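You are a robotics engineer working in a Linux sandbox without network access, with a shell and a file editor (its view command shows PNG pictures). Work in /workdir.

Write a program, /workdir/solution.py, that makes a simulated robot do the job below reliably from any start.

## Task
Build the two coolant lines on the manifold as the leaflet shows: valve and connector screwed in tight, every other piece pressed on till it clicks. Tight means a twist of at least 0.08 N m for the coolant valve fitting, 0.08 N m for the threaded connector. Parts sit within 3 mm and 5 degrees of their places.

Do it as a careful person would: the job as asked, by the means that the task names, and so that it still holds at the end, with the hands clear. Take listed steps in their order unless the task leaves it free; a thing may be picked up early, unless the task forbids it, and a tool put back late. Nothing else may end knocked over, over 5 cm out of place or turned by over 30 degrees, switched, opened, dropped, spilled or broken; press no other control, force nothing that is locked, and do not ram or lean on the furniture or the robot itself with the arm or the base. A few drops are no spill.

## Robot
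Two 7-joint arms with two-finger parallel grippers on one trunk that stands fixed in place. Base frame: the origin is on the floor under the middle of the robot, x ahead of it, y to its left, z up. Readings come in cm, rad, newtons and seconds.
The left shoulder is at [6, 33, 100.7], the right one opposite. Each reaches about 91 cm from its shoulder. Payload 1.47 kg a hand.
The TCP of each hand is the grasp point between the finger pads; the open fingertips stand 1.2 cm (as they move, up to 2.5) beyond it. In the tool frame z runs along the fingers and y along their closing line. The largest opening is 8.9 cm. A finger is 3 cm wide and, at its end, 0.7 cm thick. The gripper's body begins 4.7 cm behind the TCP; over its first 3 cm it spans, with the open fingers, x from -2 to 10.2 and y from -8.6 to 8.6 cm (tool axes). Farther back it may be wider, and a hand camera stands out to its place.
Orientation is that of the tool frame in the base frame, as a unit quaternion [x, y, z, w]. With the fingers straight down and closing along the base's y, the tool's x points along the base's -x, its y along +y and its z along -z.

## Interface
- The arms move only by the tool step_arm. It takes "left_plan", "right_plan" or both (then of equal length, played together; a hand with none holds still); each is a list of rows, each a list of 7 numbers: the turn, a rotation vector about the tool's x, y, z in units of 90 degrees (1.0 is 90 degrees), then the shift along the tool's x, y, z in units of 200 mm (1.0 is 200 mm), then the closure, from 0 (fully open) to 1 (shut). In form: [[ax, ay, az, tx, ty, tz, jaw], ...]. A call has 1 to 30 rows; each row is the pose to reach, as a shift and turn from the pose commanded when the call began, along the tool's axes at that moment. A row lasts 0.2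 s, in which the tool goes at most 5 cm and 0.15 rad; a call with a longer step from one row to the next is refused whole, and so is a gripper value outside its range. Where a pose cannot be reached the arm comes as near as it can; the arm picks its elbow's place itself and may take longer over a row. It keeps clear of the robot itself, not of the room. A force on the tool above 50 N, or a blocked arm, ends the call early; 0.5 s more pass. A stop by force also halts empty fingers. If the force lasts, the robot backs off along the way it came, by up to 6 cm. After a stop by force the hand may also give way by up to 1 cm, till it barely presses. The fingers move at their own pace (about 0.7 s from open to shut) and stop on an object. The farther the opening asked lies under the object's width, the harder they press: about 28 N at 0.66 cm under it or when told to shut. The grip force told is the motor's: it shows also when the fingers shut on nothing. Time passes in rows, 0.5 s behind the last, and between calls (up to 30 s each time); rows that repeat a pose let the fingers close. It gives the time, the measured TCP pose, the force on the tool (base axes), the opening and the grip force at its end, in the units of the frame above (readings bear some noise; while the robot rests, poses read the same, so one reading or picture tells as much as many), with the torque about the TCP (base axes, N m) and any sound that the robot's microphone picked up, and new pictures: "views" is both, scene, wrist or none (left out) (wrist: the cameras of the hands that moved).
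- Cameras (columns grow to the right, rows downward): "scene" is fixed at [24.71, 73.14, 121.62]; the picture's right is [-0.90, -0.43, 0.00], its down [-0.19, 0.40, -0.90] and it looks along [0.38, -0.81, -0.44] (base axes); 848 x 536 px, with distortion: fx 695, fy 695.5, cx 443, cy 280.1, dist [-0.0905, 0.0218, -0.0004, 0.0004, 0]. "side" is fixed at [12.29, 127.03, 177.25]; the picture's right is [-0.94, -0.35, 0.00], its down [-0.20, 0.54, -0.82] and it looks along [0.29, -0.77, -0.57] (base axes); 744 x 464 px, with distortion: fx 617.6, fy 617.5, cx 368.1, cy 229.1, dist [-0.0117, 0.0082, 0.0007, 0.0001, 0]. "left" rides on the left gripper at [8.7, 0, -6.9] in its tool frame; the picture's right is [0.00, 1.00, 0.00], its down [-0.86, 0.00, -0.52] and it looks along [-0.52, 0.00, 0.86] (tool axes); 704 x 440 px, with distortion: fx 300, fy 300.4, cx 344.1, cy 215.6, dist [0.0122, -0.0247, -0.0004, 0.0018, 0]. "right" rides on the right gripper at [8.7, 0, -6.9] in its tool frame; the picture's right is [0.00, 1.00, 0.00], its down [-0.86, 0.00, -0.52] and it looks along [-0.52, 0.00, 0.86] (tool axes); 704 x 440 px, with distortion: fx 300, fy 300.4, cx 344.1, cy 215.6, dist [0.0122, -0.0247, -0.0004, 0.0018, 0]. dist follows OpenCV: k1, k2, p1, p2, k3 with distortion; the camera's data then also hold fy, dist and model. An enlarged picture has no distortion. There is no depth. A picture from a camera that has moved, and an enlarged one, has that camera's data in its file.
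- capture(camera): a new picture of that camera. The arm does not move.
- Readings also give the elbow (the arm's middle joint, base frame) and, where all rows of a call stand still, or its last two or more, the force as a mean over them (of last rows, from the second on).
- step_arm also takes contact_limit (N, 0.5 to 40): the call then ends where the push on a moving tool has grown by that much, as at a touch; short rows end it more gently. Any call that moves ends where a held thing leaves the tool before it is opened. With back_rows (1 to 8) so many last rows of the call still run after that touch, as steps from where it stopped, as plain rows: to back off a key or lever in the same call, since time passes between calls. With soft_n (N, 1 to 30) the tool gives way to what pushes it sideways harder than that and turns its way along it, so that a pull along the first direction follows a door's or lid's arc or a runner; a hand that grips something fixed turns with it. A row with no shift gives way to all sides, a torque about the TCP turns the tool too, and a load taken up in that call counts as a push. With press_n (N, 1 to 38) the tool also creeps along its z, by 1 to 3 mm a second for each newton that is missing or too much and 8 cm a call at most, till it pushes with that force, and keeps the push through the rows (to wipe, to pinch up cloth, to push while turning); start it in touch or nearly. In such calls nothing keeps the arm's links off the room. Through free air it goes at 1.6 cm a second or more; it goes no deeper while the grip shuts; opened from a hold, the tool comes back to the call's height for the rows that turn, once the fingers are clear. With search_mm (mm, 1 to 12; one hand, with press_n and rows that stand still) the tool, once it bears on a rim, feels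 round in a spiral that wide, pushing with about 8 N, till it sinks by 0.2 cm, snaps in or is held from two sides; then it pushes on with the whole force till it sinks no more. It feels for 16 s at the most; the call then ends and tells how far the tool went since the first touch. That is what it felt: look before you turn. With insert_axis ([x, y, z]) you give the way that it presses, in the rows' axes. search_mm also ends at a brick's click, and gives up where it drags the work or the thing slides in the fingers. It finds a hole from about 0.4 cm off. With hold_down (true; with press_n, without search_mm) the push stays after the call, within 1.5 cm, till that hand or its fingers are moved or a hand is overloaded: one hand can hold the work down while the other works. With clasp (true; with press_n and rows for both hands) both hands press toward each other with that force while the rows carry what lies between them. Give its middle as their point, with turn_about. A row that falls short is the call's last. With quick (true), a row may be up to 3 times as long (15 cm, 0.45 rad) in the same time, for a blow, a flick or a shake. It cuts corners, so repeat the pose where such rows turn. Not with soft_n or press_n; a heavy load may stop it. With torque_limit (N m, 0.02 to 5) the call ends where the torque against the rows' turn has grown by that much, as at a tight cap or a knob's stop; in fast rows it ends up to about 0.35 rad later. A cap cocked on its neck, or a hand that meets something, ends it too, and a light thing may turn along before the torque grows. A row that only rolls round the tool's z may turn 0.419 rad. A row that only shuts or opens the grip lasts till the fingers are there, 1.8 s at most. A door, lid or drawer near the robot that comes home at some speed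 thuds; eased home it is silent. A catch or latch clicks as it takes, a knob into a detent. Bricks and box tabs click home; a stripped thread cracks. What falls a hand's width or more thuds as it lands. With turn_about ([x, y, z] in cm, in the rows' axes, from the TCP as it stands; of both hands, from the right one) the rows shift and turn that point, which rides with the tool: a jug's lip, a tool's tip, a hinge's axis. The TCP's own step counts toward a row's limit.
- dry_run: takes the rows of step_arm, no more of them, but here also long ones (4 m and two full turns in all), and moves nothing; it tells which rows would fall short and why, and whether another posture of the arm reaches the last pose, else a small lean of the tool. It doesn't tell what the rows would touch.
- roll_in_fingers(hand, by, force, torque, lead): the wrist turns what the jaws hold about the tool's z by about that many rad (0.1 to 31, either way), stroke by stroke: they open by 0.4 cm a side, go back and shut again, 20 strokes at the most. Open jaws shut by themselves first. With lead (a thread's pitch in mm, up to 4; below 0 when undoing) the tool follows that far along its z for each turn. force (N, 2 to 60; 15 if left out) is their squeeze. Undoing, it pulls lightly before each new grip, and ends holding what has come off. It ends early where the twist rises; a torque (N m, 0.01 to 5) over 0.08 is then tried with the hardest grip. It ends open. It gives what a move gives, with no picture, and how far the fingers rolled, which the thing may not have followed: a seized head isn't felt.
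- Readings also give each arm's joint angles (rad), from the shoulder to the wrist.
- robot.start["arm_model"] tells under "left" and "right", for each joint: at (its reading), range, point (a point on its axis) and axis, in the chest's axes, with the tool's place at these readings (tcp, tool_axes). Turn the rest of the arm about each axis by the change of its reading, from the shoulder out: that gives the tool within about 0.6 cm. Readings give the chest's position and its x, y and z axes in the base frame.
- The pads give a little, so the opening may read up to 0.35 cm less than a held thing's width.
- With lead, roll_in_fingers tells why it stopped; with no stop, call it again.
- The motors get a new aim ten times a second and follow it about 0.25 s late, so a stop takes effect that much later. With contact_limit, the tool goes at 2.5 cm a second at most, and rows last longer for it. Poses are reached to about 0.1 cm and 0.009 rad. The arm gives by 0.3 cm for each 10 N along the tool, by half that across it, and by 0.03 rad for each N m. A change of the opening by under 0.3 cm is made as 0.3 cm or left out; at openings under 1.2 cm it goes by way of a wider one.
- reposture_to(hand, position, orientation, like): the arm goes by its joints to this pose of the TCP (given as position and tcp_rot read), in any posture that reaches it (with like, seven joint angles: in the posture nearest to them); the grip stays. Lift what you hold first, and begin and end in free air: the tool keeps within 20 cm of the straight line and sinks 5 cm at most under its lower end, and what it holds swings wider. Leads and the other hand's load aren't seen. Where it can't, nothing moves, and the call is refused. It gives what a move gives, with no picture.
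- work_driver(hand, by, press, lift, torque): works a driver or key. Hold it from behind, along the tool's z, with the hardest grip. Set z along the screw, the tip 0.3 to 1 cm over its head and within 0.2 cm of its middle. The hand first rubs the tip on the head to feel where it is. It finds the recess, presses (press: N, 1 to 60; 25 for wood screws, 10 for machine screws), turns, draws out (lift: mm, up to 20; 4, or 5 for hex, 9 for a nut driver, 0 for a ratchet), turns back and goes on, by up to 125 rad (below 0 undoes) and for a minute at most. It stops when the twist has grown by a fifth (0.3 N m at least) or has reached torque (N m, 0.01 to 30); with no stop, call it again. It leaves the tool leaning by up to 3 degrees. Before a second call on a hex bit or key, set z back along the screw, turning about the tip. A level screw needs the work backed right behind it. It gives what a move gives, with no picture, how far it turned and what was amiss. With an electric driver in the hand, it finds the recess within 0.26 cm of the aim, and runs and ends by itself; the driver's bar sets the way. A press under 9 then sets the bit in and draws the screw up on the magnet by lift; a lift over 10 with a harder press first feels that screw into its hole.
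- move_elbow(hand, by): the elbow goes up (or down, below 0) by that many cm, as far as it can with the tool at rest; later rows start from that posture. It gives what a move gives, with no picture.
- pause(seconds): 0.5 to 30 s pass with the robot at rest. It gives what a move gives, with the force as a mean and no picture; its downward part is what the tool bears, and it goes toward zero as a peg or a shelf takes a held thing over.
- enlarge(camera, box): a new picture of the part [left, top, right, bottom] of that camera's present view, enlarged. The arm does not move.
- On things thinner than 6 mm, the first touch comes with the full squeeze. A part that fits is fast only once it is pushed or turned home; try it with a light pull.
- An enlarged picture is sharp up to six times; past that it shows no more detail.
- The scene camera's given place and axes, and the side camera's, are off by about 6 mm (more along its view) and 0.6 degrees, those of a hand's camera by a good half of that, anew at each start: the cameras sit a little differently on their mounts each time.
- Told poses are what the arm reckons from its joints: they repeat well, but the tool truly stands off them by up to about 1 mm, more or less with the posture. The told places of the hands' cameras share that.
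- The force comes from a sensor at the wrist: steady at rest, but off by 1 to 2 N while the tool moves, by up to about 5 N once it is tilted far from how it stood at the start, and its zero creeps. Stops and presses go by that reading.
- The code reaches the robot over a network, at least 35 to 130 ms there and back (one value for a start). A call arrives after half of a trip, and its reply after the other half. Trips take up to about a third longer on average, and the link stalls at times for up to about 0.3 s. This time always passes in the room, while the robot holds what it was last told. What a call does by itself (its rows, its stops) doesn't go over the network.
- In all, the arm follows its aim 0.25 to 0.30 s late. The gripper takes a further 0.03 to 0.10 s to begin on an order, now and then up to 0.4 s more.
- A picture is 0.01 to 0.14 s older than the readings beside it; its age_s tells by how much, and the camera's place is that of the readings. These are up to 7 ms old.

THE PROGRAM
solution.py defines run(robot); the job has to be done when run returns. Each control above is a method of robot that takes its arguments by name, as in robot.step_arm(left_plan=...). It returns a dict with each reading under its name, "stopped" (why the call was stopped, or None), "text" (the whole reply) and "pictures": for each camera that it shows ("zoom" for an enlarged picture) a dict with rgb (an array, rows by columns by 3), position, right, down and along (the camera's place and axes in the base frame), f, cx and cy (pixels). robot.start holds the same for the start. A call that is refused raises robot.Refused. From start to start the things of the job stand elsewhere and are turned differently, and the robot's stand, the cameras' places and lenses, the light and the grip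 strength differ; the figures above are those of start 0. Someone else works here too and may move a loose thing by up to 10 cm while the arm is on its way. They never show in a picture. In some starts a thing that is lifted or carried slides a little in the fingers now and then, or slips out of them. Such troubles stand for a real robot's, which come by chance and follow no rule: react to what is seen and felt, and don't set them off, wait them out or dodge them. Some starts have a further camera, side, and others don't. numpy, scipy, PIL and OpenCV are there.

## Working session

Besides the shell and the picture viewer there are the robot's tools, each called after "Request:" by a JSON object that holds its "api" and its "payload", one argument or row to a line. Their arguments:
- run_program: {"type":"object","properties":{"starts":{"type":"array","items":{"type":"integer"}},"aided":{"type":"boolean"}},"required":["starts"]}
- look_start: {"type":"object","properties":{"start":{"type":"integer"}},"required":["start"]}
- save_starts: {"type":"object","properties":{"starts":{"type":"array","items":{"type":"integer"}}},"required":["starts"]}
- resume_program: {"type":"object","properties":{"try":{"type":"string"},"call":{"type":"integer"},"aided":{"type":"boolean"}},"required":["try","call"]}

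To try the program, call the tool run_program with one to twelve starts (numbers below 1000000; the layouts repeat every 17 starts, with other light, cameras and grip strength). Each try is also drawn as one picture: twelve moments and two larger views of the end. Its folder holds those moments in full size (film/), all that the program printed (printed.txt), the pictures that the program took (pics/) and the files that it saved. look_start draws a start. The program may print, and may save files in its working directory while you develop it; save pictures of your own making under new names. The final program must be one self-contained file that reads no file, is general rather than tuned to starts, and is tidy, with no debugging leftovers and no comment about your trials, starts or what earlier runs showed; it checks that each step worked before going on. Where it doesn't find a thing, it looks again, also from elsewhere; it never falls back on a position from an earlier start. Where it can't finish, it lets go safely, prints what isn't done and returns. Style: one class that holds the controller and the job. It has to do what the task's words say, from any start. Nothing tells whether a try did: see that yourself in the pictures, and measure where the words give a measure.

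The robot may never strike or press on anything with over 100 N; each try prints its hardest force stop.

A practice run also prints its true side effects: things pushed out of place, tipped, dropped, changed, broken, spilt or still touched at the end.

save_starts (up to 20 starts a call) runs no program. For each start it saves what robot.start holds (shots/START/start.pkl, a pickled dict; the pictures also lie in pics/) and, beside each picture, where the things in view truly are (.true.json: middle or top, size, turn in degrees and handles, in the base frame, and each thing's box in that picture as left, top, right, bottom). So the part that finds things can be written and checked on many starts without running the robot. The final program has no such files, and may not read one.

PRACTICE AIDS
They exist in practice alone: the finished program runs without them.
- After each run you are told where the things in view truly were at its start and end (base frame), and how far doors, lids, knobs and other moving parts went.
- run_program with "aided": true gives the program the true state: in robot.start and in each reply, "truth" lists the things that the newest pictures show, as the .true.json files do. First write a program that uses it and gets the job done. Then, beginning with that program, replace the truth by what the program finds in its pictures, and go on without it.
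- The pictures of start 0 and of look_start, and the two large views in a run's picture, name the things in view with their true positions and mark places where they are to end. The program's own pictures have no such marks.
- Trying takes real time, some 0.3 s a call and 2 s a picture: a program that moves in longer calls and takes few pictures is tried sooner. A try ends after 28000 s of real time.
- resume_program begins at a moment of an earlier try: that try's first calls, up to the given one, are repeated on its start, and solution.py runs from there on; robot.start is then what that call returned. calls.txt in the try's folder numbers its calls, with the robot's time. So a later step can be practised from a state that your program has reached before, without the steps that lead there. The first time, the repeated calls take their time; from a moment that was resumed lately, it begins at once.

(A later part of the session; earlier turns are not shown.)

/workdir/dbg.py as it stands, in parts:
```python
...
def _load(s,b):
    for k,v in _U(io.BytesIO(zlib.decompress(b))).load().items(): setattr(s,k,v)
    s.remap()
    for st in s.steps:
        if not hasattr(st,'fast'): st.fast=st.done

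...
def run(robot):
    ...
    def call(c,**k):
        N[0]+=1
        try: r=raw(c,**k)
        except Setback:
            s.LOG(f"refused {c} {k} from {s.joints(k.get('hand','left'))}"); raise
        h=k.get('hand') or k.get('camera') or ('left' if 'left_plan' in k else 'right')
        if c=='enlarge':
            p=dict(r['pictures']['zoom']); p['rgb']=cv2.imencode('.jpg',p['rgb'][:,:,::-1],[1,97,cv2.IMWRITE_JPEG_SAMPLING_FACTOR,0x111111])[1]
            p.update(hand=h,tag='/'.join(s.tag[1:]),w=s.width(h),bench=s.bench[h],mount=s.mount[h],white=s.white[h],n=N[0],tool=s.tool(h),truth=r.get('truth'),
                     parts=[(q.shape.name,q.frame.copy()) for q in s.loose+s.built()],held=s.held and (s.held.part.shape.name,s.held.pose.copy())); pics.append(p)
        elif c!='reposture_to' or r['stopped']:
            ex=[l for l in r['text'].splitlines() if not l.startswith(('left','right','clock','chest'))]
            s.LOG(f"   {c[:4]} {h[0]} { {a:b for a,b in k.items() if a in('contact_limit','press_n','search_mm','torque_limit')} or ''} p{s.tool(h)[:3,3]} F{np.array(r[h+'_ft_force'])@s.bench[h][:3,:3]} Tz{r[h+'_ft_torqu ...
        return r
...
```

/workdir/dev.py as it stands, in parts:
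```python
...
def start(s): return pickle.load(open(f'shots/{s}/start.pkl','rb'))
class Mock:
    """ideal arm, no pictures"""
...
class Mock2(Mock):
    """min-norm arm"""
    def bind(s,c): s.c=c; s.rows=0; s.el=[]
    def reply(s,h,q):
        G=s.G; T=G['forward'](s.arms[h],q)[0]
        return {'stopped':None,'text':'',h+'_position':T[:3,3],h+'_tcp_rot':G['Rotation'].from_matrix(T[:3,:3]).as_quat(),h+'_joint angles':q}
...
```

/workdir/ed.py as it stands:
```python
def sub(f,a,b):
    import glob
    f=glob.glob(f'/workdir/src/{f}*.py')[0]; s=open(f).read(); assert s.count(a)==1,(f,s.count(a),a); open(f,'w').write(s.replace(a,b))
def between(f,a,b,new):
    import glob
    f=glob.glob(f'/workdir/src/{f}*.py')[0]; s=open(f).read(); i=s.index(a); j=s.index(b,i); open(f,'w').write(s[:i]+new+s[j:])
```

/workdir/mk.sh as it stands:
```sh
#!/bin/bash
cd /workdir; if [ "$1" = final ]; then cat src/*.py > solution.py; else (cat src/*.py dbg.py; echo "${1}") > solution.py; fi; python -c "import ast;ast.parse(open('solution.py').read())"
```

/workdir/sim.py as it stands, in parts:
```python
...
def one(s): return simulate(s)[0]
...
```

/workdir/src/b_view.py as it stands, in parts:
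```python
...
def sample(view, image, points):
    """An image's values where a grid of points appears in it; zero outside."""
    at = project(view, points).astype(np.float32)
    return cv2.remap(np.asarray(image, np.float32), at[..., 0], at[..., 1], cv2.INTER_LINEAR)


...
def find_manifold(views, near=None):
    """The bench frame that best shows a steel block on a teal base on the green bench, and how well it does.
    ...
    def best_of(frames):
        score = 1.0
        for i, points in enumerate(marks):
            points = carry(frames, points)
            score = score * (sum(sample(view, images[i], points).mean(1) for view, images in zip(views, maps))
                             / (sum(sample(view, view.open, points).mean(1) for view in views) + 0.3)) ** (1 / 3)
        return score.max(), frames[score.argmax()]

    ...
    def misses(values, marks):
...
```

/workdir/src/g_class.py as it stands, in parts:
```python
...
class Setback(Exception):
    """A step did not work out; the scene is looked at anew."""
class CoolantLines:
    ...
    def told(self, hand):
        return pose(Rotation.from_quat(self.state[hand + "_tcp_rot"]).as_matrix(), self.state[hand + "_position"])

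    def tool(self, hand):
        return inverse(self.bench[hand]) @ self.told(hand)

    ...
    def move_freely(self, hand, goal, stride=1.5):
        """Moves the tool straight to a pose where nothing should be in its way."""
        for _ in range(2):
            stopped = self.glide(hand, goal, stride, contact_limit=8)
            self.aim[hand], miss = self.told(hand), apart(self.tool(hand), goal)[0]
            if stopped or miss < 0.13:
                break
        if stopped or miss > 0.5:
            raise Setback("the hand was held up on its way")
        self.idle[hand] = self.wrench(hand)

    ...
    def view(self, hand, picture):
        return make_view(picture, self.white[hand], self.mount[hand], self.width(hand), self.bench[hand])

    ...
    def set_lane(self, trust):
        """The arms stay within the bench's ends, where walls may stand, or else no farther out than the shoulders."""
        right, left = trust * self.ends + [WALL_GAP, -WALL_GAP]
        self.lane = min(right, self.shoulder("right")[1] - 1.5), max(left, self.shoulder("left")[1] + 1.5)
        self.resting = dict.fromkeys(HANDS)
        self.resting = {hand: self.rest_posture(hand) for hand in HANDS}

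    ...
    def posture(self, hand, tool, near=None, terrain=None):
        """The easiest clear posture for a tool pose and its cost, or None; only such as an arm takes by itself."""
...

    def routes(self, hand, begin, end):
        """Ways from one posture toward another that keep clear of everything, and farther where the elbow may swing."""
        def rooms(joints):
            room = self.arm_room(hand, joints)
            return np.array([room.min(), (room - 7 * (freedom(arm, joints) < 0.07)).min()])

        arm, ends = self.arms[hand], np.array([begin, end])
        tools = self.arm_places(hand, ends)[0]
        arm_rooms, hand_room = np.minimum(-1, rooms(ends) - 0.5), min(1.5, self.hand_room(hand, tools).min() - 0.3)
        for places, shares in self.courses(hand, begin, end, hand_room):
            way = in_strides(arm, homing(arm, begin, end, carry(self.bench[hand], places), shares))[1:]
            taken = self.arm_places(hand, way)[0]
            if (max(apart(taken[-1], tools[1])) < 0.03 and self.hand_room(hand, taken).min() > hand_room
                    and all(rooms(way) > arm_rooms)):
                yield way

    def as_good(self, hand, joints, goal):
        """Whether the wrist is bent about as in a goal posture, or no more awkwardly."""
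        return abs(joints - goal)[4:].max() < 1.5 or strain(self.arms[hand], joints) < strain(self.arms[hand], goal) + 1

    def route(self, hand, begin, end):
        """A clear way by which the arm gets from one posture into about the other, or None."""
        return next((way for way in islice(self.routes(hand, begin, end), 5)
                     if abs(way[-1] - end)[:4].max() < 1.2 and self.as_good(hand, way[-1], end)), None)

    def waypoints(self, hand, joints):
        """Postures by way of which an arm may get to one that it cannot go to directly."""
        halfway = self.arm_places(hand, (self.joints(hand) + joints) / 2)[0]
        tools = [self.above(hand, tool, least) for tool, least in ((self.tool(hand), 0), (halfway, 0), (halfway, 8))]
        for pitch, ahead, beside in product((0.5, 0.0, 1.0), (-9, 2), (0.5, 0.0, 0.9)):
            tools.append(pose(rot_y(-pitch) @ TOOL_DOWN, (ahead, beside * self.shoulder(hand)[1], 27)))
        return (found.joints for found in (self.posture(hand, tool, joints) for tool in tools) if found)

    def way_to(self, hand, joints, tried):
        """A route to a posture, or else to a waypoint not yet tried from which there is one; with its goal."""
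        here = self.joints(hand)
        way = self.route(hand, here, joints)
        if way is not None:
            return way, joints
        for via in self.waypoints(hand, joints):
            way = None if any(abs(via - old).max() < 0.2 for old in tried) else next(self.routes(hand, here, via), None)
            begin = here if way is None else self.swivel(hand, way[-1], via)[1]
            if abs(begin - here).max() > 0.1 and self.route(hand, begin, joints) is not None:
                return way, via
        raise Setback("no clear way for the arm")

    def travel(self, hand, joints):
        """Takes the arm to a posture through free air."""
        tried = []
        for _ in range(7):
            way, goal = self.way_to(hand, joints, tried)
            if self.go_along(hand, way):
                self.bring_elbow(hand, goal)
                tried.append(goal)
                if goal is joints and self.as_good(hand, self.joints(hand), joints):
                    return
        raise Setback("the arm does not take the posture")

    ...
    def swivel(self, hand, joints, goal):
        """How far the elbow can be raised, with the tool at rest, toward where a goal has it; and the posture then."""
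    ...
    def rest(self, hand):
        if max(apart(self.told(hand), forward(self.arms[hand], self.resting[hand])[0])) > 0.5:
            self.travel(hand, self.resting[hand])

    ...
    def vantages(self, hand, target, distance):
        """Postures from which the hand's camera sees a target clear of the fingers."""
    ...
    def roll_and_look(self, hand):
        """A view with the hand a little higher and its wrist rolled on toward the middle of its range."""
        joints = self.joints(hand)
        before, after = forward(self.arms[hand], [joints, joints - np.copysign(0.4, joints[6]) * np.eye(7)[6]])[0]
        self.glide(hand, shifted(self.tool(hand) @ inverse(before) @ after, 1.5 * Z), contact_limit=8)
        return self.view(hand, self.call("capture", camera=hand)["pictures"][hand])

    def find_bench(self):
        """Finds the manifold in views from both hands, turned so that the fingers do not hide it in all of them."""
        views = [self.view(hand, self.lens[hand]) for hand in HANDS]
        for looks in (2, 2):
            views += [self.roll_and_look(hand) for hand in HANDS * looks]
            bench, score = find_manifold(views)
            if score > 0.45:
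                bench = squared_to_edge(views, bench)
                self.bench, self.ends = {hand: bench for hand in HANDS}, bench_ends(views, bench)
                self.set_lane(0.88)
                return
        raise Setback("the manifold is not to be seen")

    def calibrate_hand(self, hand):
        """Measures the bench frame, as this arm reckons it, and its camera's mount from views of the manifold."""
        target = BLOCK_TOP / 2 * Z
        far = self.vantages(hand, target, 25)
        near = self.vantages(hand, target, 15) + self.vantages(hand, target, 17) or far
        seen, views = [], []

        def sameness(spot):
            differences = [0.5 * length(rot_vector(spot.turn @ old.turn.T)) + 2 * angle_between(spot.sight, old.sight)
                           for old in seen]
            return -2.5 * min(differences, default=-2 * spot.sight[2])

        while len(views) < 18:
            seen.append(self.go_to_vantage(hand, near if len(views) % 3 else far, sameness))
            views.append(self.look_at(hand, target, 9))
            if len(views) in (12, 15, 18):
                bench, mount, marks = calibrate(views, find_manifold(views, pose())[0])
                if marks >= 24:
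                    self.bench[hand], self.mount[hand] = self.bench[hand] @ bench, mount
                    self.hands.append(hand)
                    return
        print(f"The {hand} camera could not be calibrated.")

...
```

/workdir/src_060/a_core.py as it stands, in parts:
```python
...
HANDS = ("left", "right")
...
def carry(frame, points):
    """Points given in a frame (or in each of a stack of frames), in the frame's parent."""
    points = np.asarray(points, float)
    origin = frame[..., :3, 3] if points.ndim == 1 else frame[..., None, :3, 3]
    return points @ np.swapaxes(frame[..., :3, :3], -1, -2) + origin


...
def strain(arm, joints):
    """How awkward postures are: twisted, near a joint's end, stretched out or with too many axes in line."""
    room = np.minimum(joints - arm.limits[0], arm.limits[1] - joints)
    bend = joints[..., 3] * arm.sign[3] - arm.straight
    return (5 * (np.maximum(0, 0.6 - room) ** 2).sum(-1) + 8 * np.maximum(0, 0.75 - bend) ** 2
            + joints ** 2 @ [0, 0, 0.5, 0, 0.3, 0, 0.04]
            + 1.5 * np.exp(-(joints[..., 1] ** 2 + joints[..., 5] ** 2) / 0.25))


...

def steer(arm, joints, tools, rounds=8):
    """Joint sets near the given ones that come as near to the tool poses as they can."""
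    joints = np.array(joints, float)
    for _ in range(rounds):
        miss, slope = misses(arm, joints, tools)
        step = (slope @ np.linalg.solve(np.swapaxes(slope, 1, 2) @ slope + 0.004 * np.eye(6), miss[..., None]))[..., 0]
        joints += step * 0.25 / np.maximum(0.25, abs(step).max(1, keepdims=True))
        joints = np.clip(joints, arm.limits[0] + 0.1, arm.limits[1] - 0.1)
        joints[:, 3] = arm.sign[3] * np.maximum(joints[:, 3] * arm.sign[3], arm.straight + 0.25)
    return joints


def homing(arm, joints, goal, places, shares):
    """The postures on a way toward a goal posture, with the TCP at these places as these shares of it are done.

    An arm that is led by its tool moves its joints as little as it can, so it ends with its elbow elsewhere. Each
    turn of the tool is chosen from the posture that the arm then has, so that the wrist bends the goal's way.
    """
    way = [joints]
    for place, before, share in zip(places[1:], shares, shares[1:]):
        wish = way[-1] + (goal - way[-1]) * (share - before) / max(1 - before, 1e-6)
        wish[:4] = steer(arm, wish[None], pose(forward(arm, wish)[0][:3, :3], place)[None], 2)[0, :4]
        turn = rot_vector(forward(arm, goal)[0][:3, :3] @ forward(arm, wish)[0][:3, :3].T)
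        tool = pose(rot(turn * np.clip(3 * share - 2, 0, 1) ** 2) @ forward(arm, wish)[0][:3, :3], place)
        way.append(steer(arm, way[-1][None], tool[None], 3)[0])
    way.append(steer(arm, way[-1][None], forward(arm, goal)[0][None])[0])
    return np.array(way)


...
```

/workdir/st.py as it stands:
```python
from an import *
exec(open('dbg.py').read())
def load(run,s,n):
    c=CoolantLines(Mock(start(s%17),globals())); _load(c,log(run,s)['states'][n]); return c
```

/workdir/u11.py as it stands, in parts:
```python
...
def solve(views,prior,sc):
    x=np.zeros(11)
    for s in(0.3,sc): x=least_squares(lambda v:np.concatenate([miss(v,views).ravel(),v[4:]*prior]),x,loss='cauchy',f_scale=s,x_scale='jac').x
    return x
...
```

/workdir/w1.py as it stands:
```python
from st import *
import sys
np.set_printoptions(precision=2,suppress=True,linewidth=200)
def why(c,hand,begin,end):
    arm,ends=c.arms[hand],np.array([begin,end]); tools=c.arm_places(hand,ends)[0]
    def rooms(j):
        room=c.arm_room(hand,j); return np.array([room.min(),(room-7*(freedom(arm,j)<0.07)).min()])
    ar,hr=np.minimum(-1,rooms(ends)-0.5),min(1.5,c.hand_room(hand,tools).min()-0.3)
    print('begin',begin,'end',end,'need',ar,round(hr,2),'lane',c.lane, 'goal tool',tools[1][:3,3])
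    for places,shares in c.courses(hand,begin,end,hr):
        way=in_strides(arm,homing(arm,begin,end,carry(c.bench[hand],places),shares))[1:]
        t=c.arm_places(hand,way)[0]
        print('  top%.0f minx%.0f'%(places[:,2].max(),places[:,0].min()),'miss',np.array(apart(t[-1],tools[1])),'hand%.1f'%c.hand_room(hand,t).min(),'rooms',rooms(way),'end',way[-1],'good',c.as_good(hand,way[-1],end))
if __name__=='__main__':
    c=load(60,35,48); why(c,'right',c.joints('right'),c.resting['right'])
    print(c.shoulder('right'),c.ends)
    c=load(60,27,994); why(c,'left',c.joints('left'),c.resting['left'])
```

```bash
cd /workdir; python - <<'EOF'
from ed import *
sub('b','''        for i, points in enumerate(marks):
            points = carry(frames, points)
            score = score * (sum(sample(view, images[i], points).mean(1) for view, images in zip(views, maps))
                             / (sum(sample(view, view.open, points).mean(1) for view in views) + 0.3)) ** (1 / 3)''',
'''        for i, weight in enumerate((0.5, 0.25, 0.25)):
            points = carry(frames, marks[i])
            score = score * (sum(sample(view, images[i], points).mean(1) for view, images in zip(views, maps))
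                             / (sum(sample(view, view.open, points).mean(1) for view in views) + 0.3)) ** weight''')
sub('g','''        for looks in (2, 2):
            views += [self.roll_and_look(hand) for hand in HANDS * looks]
            bench, score = find_manifold(views)
            if score > 0.45:''','''        for _ in range(2):
            views += [self.roll_and_look(hand) for hand in 2 * HANDS]
            bench, score = find_manifold(views)
            if score > 0.55:''')
between('a','def steer(','def homing(','''def steer(arm, joints, tools, rounds=8):
    """Joint sets near the given ones that come as near to the tool poses as they can."""
    def least_step(slope, miss):
        return (slope @ np.linalg.solve(np.swapaxes(slope, 1, 2) @ slope + 0.004 * np.eye(6), miss[..., None]))[..., 0]

    low, high = arm.limits + [[0.1], [-0.1]]
    low[3] = arm.straight + 0.25
    low, high = np.minimum(low, joints), np.maximum(high, joints)
    for _ in range(rounds):
        miss, slope = misses(arm, joints, tools)
        step = least_step(slope, miss)
        pinned = (joints <= low) & (step < 0) | (joints >= high) & (step > 0)
        if pinned.any():
            step = least_step(slope * ~pinned[..., None], miss)
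        joints = np.clip(joints + step * 0.25 / np.maximum(0.25, abs(step).max(1, keepdims=True)), low, high)
    return joints


''')
sub('a','''    bend = joints[..., 3] * arm.sign[3] - arm.straight
''','''    bend = joints[..., 3] - arm.straight
''')
sub('g','''    def routes(self, hand, begin, end):''','''    def routes(self, hand, begin, end, slack=0.0):''')
sub('g','''        arm_rooms, hand_room = np.minimum(-1, rooms(ends) - 0.5), min(1.5, self.hand_room(hand, tools).min() - 0.3)
''','''        arm_rooms = np.minimum(-1, rooms(ends) - 0.5) - slack
        hand_room = min(1.5, self.hand_room(hand, tools).min() - 0.3) - slack / 2
''')
between('g','    def way_to(self, hand, joints, tried):','    def travel(self, hand, joints):','''    def way_to(self, hand, joints, tried):
        """A route to a posture, or else to a waypoint not yet tried from which there is one; with its goal.

        Failing that, any way will do that gets the tool there or to a waypoint, also a narrower one.
        """
        def untried(goal):
            return all(abs(goal - old).max() > 0.2 for old in [here, *tried])

        here = self.joints(hand)
        way = self.route(hand, here, joints)
        if way is not None:
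            return way, joints
        vias = list(filter(untried, self.waypoints(hand, joints)))
        for via in vias:
            way = next(self.routes(hand, here, via), None)
            if way is not None and self.route(hand, self.swivel(hand, way[-1], via)[1], joints) is not None:
                return way, via
        for goal, slack in product(filter(untried, [joints, *vias]), (0.0, 2.0)):
            way = next(self.routes(hand, here, goal, slack), None)
            if way is not None:
                return way, goal
        raise Setback("no clear way for the arm")

''')
sub('g','''        return (found.joints for found in (self.posture(hand, tool, joints) for tool in tools) if found)''',
'''        return [found.joints for found in (self.posture(hand, tool, joints) for tool in tools) if found]''')
sub('g','''                    self.bench[hand], self.mount[hand] = self.bench[hand] @ bench, mount
                    self.hands.append(hand)
                    return''','''                    self.bench.update({each: self.bench[hand] @ bench for each in HANDS if each not in self.hands})
                    self.mount[hand] = mount
                    self.hands.append(hand)
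                    self.set_lane(0.88)
                    return''')
sub('../dbg','''elif c!='reposture_to' or r['stopped']:''','''elif c!='capture':''') if 0 else None
s=open('dbg.py').read().replace("elif c!='reposture_to' or r['stopped']:","elif c!='capture':"); open('dbg.py','w').write(s)
EOF
./mk.sh final; python w1.py | cut -c1-170 | tail -19 | head -8; sed -n 70,140p sim.py
```

```text
begin [ 0.5   1.1   0.01  0.47 -0.    1.59 -0.55] end [-0.32 -0.38  0.09  2.18  0.03  1.34  1.25] need [-1. -1.] 1.5 lane (np.float64(-40.5), np.float64(62.5)) goal tool 
  top33 minx-25 miss [0. 0.] hand5.4 rooms [12.29  9.54] end [ 0.02 -0.38 -0.2   2.18 -0.08  1.34  1.35] good True
  top33 minx-25 miss [0. 0.] hand8.5 rooms [12.27 10.23] end [-0.09 -0.38 -0.11  2.18 -0.04  1.34  1.32] good True
  top33 minx-25 miss [0. 0.] hand5.5 rooms [12.28  9.6 ] end [-0.02 -0.38 -0.16  2.18 -0.06  1.34  1.34] good True
  top36 minx-25 miss [0. 0.] hand11.4 rooms [12.31 12.31] end [ 0.1  -0.39 -0.26  2.17 -0.1   1.35  1.38] good True
  top36 minx-25 miss [0. 0.] hand11.4 rooms [12.33 12.33] end [ 0.15 -0.4  -0.31  2.17 -0.12  1.35  1.4 ] good True
  top36 minx-25 miss [0. 0.] hand11.4 rooms [12.32 12.32] end [ 0.13 -0.39 -0.29  2.17 -0.11  1.35  1.39] good True
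  top39 minx-25 miss [0. 0.] hand11.4 rooms [12.3 12.3] end [ 0.05 -0.39 -0.22  2.18 -0.08  1.34  1.36] good True
        h=c.pinch_top(step,-1.9*Z)[0]; c.twist(h,-1.7); c.let_go_of_top(h)
        step.part.frame=step.frame@pose(rot_z(0.1)); return True
    c.tighten=tighten
    def examine(step):
        middle, facing = carry(step.frame, step.shape.middle), step.part.frame[:3, 1] if step.shape is VALVE else None
        c.close_views(c.nearest_hand(middle), middle, step.shape.radius + 2.5, 0.55, facing)
        tw=yaw_of(step.frame[:3,:3].T@step.part.frame[:3,:3]); hi=0.0 if step.fast else 0.4
        if step.shape is not VALVE: tw=step.shape.wide*((tw+np.pi/2)%np.pi-np.pi/2)
        step.part.frame=step.frame@pose(rot_z(tw),hi*Z); c.remap()
        return Record(twist=tw,high=hi,askew=0.0)
    c.examine=examine
    def bt(step):
        m=carry(step.frame,4.5*Z); c.close_views(c.nearest_hand(m),m,6.5,0.7); return 0.0
    c.branch_twist=bt
    pushed=[None]; bpu=c.best_push
    def best_push(part,hands):
        p=bpu(part,hands); pushed[0]=p and (part,p); return p
    c.best_push=best_push
    def survey(*a):
        if pushed[0]:
            part,p=pushed[0]; pushed[0]=None; f=shifted(part.frame,p.shift); H=with_parts(c.ground,c.others(part))
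            part.frame=shifted(f,-max(0,headroom(H,carry(f,part.shape.skin)))*Z); c.remap(); out.append(f'push:{part.shape.name[:3]}{p.shift[:2].round()}')
    c.survey=survey
    def note(name,fmt):
        f=getattr(c,name)
        def g(*a):
            t=time.process_time(); r=f(*a); m=fmt(a,r)
            if m: out.append(m); verbose and print(m,f'{time.process_time()-t:.0f}s',flush=True)
            return r
        setattr(c,name,g)
    note('lay_down',lambda a,r:'mv:'+c.loose[-1].shape.name[:3]+(str(middle_of(c.loose[-1]).round()) if verbose else ''))
    if verbose:
        for nm in('move_aside','uncover','nudge'): note(nm,lambda a,r,nm=nm:f'  {nm} {a[0].shape.name} {middle_of(a[0]).round()} {r}')
    note('carry_out',lambda a,r:a[0].shape.name[:3].upper())
    def pr(*a): out.append('!'+a[0].replace('Setback: ','')); verbose and print(*a,flush=True)
    an.print=pr; an.ATTEMPTS=3
    t=time.process_time()
    try: c.build(); ok=all(x.done for x in c.steps); c.persist(c.withdraw,c.clear_hand)
    except Exception: ok=False; out.append(traceback.format_exc()[-500:])
    return f"{s:2d} {'OK ' if ok else 'BAD'} rows{M.rows} cpu{time.process_time()-t:.0f} y{ymin[0]:.1f} free{np.sort(FREE)[:6].round(2).tolist()} carry n{len(car)} high{sum(p[2]>11 for p in car)} front{sum(p[0]<-3 for p in car)} "+' '.join(out),c
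def one(s): return simulate(s)[0]
if __name__=='__main__':
    S=eval(sys.argv[1])
    if len(sys.argv)>2:
        from multiprocessing import Pool
        print(Pool(2).map(resurvey,S))
    elif isinstance(S,int): print(simulate(S,True)[0])
    else:
        from multiprocessing import Pool
        for r in Pool(2).imap(one,S): print(r,flush=True)
```

```bash
cd /workdir; python - <<'EOF'
from ed import *
sub('g','''                tried.append(goal)
                if goal is joints and self.as_good(hand, self.joints(hand), joints):
                    return
''','''                if goal is joints:
                    return
                tried.append(goal)
''')
between('g','    def as_good(self, hand, joints, goal):','    def waypoints(self, hand, joints):','''    def route(self, hand, begin, end):
        """A clear way into about a posture, with the wrist bent the same way or no more awkwardly; or None."""
        for way in islice(self.routes(hand, begin, end), 5):
            off, (taken, meant) = abs(way[-1] - end), strain(self.arms[hand], np.array([way[-1], end]))
            if off[:4].max() < 1.2 and (off[4:].max() < 1.5 or taken < meant + 1):
                return way
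        return None

''')
sub('g','''        for goal, slack in product(filter(untried, [joints, *vias]), (0.0, 2.0)):''','''        for goal, slack in product([joints, *vias], (0.0, 2.0)):''')
between('g','        def untried(goal):','        for via in vias:','''        here = self.joints(hand)
        way = self.route(hand, here, joints)
        if way is not None:
            return way, joints
        vias = [via for via in self.waypoints(hand, joints) if abs(via - [here, *tried]).max(1).min() > 0.2]
''')
EOF
./mk.sh final; sed -n '/    def route(self/,/    def go_along/p' src/g_class.py
cat > w7.py <<'EOF'
"""stress: from real logged states, travel to rest and to a random vantage"""
from st import *
import sys,an
from multiprocessing import Pool
def one(a):
    run,s=a; L=log(run,s); keys=sorted(L['states']); rng=np.random.default_rng(s+run); out=[]; n=0; loose=0; vias=0; t0=time.process_time()
    for k in rng.permutation(keys)[:int(sys.argv[2])]:
        for mode in('rest','van'):
            c=CoolantLines(Mock(start(s%17),globals())); _load(c,L['states'][k]); h=c.active
            if h is None or c.opening[h]<4 and not c.held and c.hand_room(h,c.tool(h))<0: continue
            c.robot=M=Mock2(start(s%17),globals()); M.bind(c); c.grip=lambda *a:None
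            for hh in HANDS: c.state.update(M.reply(hh,c.joints(hh))); c.aim[hh]=c.told(hh)
            R=c.routes; flag=[0,0]
            wt=c.way_to
            def way_to(hand,j,tried):
                w,g=wt(hand,j,tried)
                if g is not j: flag[0]=1
                elif c.route(hand,c.joints(hand),j) is None: flag[1]=1
                return w,g
            c.way_to=way_to
            try:
                if mode=='rest': c.rest(h)
                elif not c.held:
                    tg=np.array([rng.uniform(-8,10),rng.uniform(-28,28),1.0]); sp=c.vantages(h,tg,rng.choice([14,18,30]))
                    if sp: c.travel(h,sorted(sp,key=lambda p:p.cost)[rng.integers(0,min(len(sp),25))].joints)
                n+=1; vias+=flag[0]; loose+=flag[1]
            except Setback as e: out.append(f"{k}:{mode}:{e}")
    return f"{run} {s} n{n} via{vias} loose{loose} cpu{time.process_time()-t0:.0f} {out}"
if __name__=='__main__':
    with Pool(2) as p:
        for r in p.imap(one,eval(sys.argv[1])): print(r,flush=True)
EOF
export OMP_NUM_THREADS=1 OPENBLAS_NUM_THREADS=1; timeout 560 python w7.py '[(60,27),(60,31),(60,42),(60,24),(60,26),(60,38),(60,17),(60,28),(59,10),(59,3),(59,18),(59,22)]' 60
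```

```text
    def route(self, hand, begin, end):
        """A clear way into about a posture, with the wrist bent the same way or no more awkwardly; or None."""
        for way in islice(self.routes(hand, begin, end), 5):
            off, (taken, meant) = abs(way[-1] - end), strain(self.arms[hand], np.array([way[-1], end]))
            if off[:4].max() < 1.2 and (off[4:].max() < 1.5 or taken < meant + 1):
                return way
        return None

    def waypoints(self, hand, joints):
        """Postures by way of which an arm may get to one that it cannot go to directly."""
        halfway = self.arm_places(hand, (self.joints(hand) + joints) / 2)[0]
        tools = [self.above(hand, tool, least) for tool, least in ((self.tool(hand), 0), (halfway, 0), (halfway, 8))]
        for pitch, ahead, beside in product((0.5, 0.0, 1.0), (-9, 2), (0.5, 0.0, 0.9)):
            tools.append(pose(rot_y(-pitch) @ TOOL_DOWN, (ahead, beside * self.shoulder(hand)[1], 27)))
        return [found.joints for found in (self.posture(hand, tool, joints) for tool in tools) if found]

    def way_to(self, hand, joints, tried):
        """A route to a posture, or else to a waypoint not yet tried from which there is one; with its goal.

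        Failing that, any way will do that gets the tool there or to a waypoint, also a narrower one.
        """
        here = self.joints(hand)
        way = self.route(hand, here, joints)
        if way is not None:
            return way, joints
        vias = [via for via in self.waypoints(hand, joints) if abs(via - [here, *tried]).max(1).min() > 0.2]
        for via in vias:
            way = next(self.routes(hand, here, via), None)
            if way is not None and self.route(hand, self.swivel(hand, way[-1], via)[1], joints) is not None:
                return way, via
        for goal, slack in product([joints, *vias], (0.0, 2.0)):
            way = next(self.routes(hand, here, goal, slack), None)
            if way is not None:
                return way, goal
        raise Setback("no clear way for the arm")

    def travel(self, hand, joints):
        """Takes the arm to a posture through free air."""
        tried = []
        for _ in range(7):
            way, goal = self.way_to(hand, joints, tried)
            if self.go_along(hand, way):
                self.bring_elbow(hand, goal)
                if goal is joints:
                    return
                tried.append(goal)
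        raise Setback("the arm does not take the posture")

    def go_along(self, hand, way):multiprocessing.pool.RemoteTraceback: 
"""
Traceback (most recent call last):
  File "/workdir/w7.py", line 9, in one
    c=CoolantLines(Mock(start(s%17),globals())); _load(c,L['states'][k]); h=c.active
                                                 ^^^^^
NameError: name '_load' is not defined. Did you mean: 'load'?
"""

The above exception was the direct cause of the following exception:

Traceback (most recent call last):
  File "/workdir/w7.py", line 31, in <module>
    for r in p.imap(one,eval(sys.argv[1])): print(r,flush=True)
             ~~~~~~^^^^^^^^^^^^^^^^^^^^^^^
NameError: name '_load' is not defined
```

```bash
cd /workdir; sed -i 's/^import sys,an$/import sys,an\nfrom st import _load/' w7.py; export OMP_NUM_THREADS=1 OPENBLAS_NUM_THREADS=1; timeout 570 python w7.py '[(60,27),(60,31),(60,42),(60,24),(60,26),(60,38),(60,17),(60,28),(59,10),(59,3),(59,18),(59,22)]' 60
```

```text
60 27 n116 via5 loose0 cpu120 ['428:rest:the arm does not take the posture', '429:rest:the arm does not take the posture']
60 31 n116 via3 loose0 cpu96 ['455:rest:the arm does not take the posture', '202:rest:the arm does not take the posture']
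60 42 n117 via0 loose0 cpu36 ['1240:rest:the arm does not take the posture']
60 24 n118 via5 loose0 cpu53 []
60 26 n118 via7 loose0 cpu69 ['321:rest:the arm does not take the posture', '320:rest:the arm does not take the posture']
60 38 n120 via5 loose0 cpu55 []
60 17 n120 via4 loose0 cpu115 []
60 28 n118 via6 loose0 cpu87 []
59 10 n118 via10 loose0 cpu134 ['578:rest:the arm does not take the posture', '574:rest:the arm does not take the posture']
59 3 n116 via0 loose0 cpu67 ['459:rest:the arm does not take the posture', '458:rest:the arm does not take the posture']
59 18 n117 via3 loose0 cpu89 ['194:rest:the arm does not take the posture']
59 22 n117 via0 loose0 cpu39 ['490:rest:the arm does not take the posture']
```

```bash
cd /workdir && ls && wc -l src/*.py && cat w7.py && cat st.py
```

```text
an.py
benches.pkl
c1.py
dbg.py
dev.py
e1.py
e10.py
e11.py
e12.py
e13.py
e14.py
e15.py
e16.py
e17.py
e18.py
e19.py
e2.py
e20.py
e21.py
e22.py
e23.py
e24.py
e25.py
e26.py
e27.py
e3.py
e4.py
e5.py
e6.py
e7.py
e8.py
e9.py
ed.py
kin0.py
kin1.py
mapv.py
mk.sh
mont.py
ov.sh
pics
rect.py
rs.sh
runs
sh.sh
shots
sim.py
solution.py
src
src_031
src_047
src_052
src_054
src_058
src_060
src_old
src_prewrap
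st.py
start0
t1.py
t10.py
t11.py
t12.py
t13.py
t14.py
t15.py
t16.py
t17.py
t18.py
t19.py
t2.py
t20.py
t21.py
t22.py
t23.py
t24.py
t25.py
t26.py
t27.py
t28.py
t3.py
t30.py
t31.py
t32.py
t33.py
t34.py
t35.py
t36.py
t37.py
t4.py
t5.py
t6.py
t7.py
t8.py
t9.py
tr.py
tr.sh
tt.sh
u1.py
u10.py
u11.py
u12.py
u13.py
u14.py
u15.py
u16.py
u17.py
u18.py
u19.py
u2.py
u20.py
u3.py
u4.py
u5.py
u6.py
u7.py
u8.py
u9.py
v
w1.py
w2.py
w3.py
w4.py
w5.py
w6.py
w7.py
x1.py
x2.py
xlib.py
   270 src/a_core.py
   191 src/b_view.py
    98 src/c_parts.py
   249 src/d_fit.py
   172 src/e_map.py
   194 src/f_grasp.py
  1151 src/g_class.py
  2325 total
"""stress: from real logged states, travel to rest and to a random vantage"""
from st import *
import sys,an
from st import _load
from multiprocessing import Pool
def one(a):
    run,s=a; L=log(run,s); keys=sorted(L['states']); rng=np.random.default_rng(s+run); out=[]; n=0; loose=0; vias=0; t0=time.process_time()
    for k in rng.permutation(keys)[:int(sys.argv[2])]:
        for mode in('rest','van'):
            c=CoolantLines(Mock(start(s%17),globals())); _load(c,L['states'][k]); h=c.active
            if h is None or c.opening[h]<4 and not c.held and c.hand_room(h,c.tool(h))<0: continue
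            c.robot=M=Mock2(start(s%17),globals()); M.bind(c); c.grip=lambda *a:None
            for hh in HANDS: c.state.update(M.reply(hh,c.joints(hh))); c.aim[hh]=c.told(hh)
            R=c.routes; flag=[0,0]
            wt=c.way_to
            def way_to(hand,j,tried):
                w,g=wt(hand,j,tried)
                if g is not j: flag[0]=1
                elif c.route(hand,c.joints(hand),j) is None: flag[1]=1
                return w,g
            c.way_to=way_to
            try:
                if mode=='rest': c.rest(h)
                elif not c.held:
                    tg=np.array([rng.uniform(-8,10),rng.uniform(-28,28),1.0]); sp=c.vantages(h,tg,rng.choice([14,18,30]))
                    if sp: c.travel(h,sorted(sp,key=lambda p:p.cost)[rng.integers(0,min(len(sp),25))].joints)
                n+=1; vias+=flag[0]; loose+=flag[1]
            except Setback as e: out.append(f"{k}:{mode}:{e}")
    return f"{run} {s} n{n} via{vias} loose{loose} cpu{time.process_time()-t0:.0f} {out}"
if __name__=='__main__':
    with Pool(2) as p:
        for r in p.imap(one,eval(sys.argv[1])): print(r,flush=True)
from an import *
exec(open('dbg.py').read())
def load(run,s,n):
    c=CoolantLines(Mock(start(s%17),globals())); _load(c,log(run,s)['states'][n]); return c
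```

```bash
cd /workdir && grep -n "    def \|^def \|^class " src/*.py | awk -F'[(]' '{print $1}' | tr '\n' ' ' | sed 's/src\///g; s/  */ /g' | head -c 9000
```

```text
a_core.py:21:class Record a_core.py:28:def unit a_core.py:33:def length a_core.py:37:def rot_y a_core.py:42:def rot_z a_core.py:47:def rot a_core.py:51:def rot_vector a_core.py:55:def yaw_of a_core.py:59:def pose a_core.py:66:def shifted a_core.py:70:def turned a_core.py:74:def inverse a_core.py:78:def carry a_core.py:85:def angle_between a_core.py:89:def box_points a_core.py:107:def fingertip a_core.py:113:def hand_points a_core.py:128:def arm_geometry a_core.py:144:def forward a_core.py:157:def postures a_core.py:189:def strain a_core.py:198:def misses a_core.py:207:def freedom a_core.py:212:def steer a_core.py:214: def least_step a_core.py:230:def homing a_core.py:247:def in_steps a_core.py:255:def apart a_core.py:261:def in_strides b_view.py:3:def white_of b_view.py:17:def is_bench b_view.py:22:def is_teal b_view.py:27:def is_grey b_view.py:32:def project b_view.py:37:def rays b_view.py:43:def on_level b_view.py:48:def sample b_view.py:54:def mounted b_view.py:61:def make_view b_view.py:90:def find_manifold b_view.py:95: def outline b_view.py:104: def best_of b_view.py:129:def squared_to_edge b_view.py:134: def sharpness b_view.py:144:def find_marks b_view.py:168:def calibrate b_view.py:170: def unpack b_view.py:173: def misses c_parts.py:3:def lathe c_parts.py:8:def ball c_parts.py:12:def tube c_parts.py:17:def hose c_parts.py:22:def skin_of c_parts.py:30:def make_shape c_parts.py:73:def leaflet_steps c_parts.py:86:def middle_of c_parts.py:90:def distance_between c_parts.py:94:def lying d_fit.py:3:def paint d_fit.py:29:def hulls d_fit.py:35:def silhouette d_fit.py:42:def gaps d_fit.py:60:def evidence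 d_fit.py:81:def fit d_fit.py:103:def agreement d_fit.py:128:def coverage d_fit.py:137:def turn_to_handle d_fit.py:162:def refine d_fit.py:172:def unexplained d_fit.py:181:def guesses d_fit.py:214:def find_parts e_map.py:16:def disc e_map.py:21:def spread e_map.py:25:def cells_of e_map.py:30:def headroom e_map.py:35:def flattened e_map.py:43:def share_of e_map.py:49:def patches_of e_map.py:54:def opened e_map.py:58:def bench_ends e_map.py:67:def unmapped_bench e_map.py:72:def find_boards e_map.py:84:def covered e_map.py:97:def carve e_map.py:123:def cut_to_labels e_map.py:135:def free_depth e_map.py:143:def map_ground e_map.py:158:def with_parts e_map.py:166:def make_terrain f_grasp.py:9:def finger_sweep f_grasp.py:19:def pad_depth f_grasp.py:24:def closing_lines f_grasp.py:34: def across f_grasp.py:56:def pinches_along f_grasp.py:91:def pinches f_grasp.py:95:def slides f_grasp.py:107:def room_around f_grasp.py:114:def pushing_tools f_grasp.py:135:def upright_tools f_grasp.py:157:def free_spots f_grasp.py:173:def laid_down f_grasp.py:183:def laying_tools g_class.py:11:class Setback g_class.py:15:class CoolantLines: g_class.py:16: def __init__ g_class.py:36: def call g_class.py:50: def told g_class.py:53: def tool g_class.py:56: def aimed g_class.py:59: def joints g_class.py:62: def width g_class.py:65: def wrench g_class.py:70: def borne g_class.py:74: def shoulder g_class.py:77: def rows g_class.py:87: def grip g_class.py:91: def glide g_class.py:99: def move_freely g_class.py:110: def relax g_class.py:120: def twist g_class.py:124: def lead g_class.py:134: def settle g_class.py:144: def wiggle g_class.py:150: def feel_in g_class.py:156: def push g_class.py:174: def whim g_class.py:178: def view g_class.py:181: def look g_class.py:184: def look_at g_class.py:195: def arm_places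 g_class.py:201: def set_lane g_class.py:208: def arm_room g_class.py:228: def posture g_class.py:239: def load g_class.py:243: def hand_room g_class.py:248: def courses g_class.py:253: def room_along g_class.py:275: def routes g_class.py:277: def rooms g_class.py:292: def route g_class.py:300: def waypoints g_class.py:308: def way_to g_class.py:328: def travel g_class.py:340: def go_along g_class.py:355: def swivel g_class.py:365: def bring_elbow g_class.py:370: def above g_class.py:374: def hover g_class.py:381: def rise g_class.py:384: def rest_posture g_class.py:397: def rest g_class.py:401: def use g_class.py:408: def vantages g_class.py:425: def go_to_vantage g_class.py:434: def close_views g_class.py:436: def dislike g_class.py:450: def nearest_hand g_class.py:453: def roll_and_look g_class.py:460: def find_bench g_class.py:473: def calibrate_hand g_class.py:480: def sameness g_class.py:498: def built g_class.py:501: def others g_class.py:504: def terrain_with g_class.py:507: def remap g_class.py:510: def survey g_class.py:535: def inspect g_class.py:549: def approach g_class.py:556: def best_pinch g_class.py:583: def best_tool g_class.py:593: def fitting_pinch g_class.py:600: def sequel g_class.py:606: def step_of g_class.py:610: def lies_ready g_class.py:615: def places_for g_class.py:635: def moving_pinch g_class.py:640: def sequel g_class.py:646: def ease g_class.py:653: def plan_closely g_class.py:668: def take g_class.py:697: def check_hold g_class.py:715: def release g_class.py:722: def lay_down g_class.py:735: def move_aside g_class.py:745: def gather g_class.py:752: def uncover g_class.py:758: def best_push g_class.py:763: def worth g_class.py:781: def nudge g_class.py:796: def lay_out g_class.py:811: def fetch g_class.py:824: def set_on g_class.py:848: def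 seat g_class.py:856: def height g_class.py:859: def press g_class.py:879: def reach_down g_class.py:900: def pinch_top g_class.py:913: def turn_in_port g_class.py:922: def let_go_of_top g_class.py:927: def screw_in g_class.py:938: def tighten g_class.py:950: def turn_valve_on g_class.py:957: def press_on g_class.py:968: def measure g_class.py:994: def examine g_class.py:1001: def carried_by g_class.py:1004: def forget g_class.py:1009: def fasten g_class.py:1026: def click_on g_class.py:1035: def branch_twist g_class.py:1046: def aim_branch g_class.py:1060: def carry_out g_class.py:1078: def work_up_to g_class.py:1088: def clear_hand g_class.py:1100: def recover g_class.py:1104: def persist g_class.py:1116: def prepare g_class.py:1127: def build g_class.py:1135: def withdraw g_class.py:1141: def run g_class.py:1150:def run 
```

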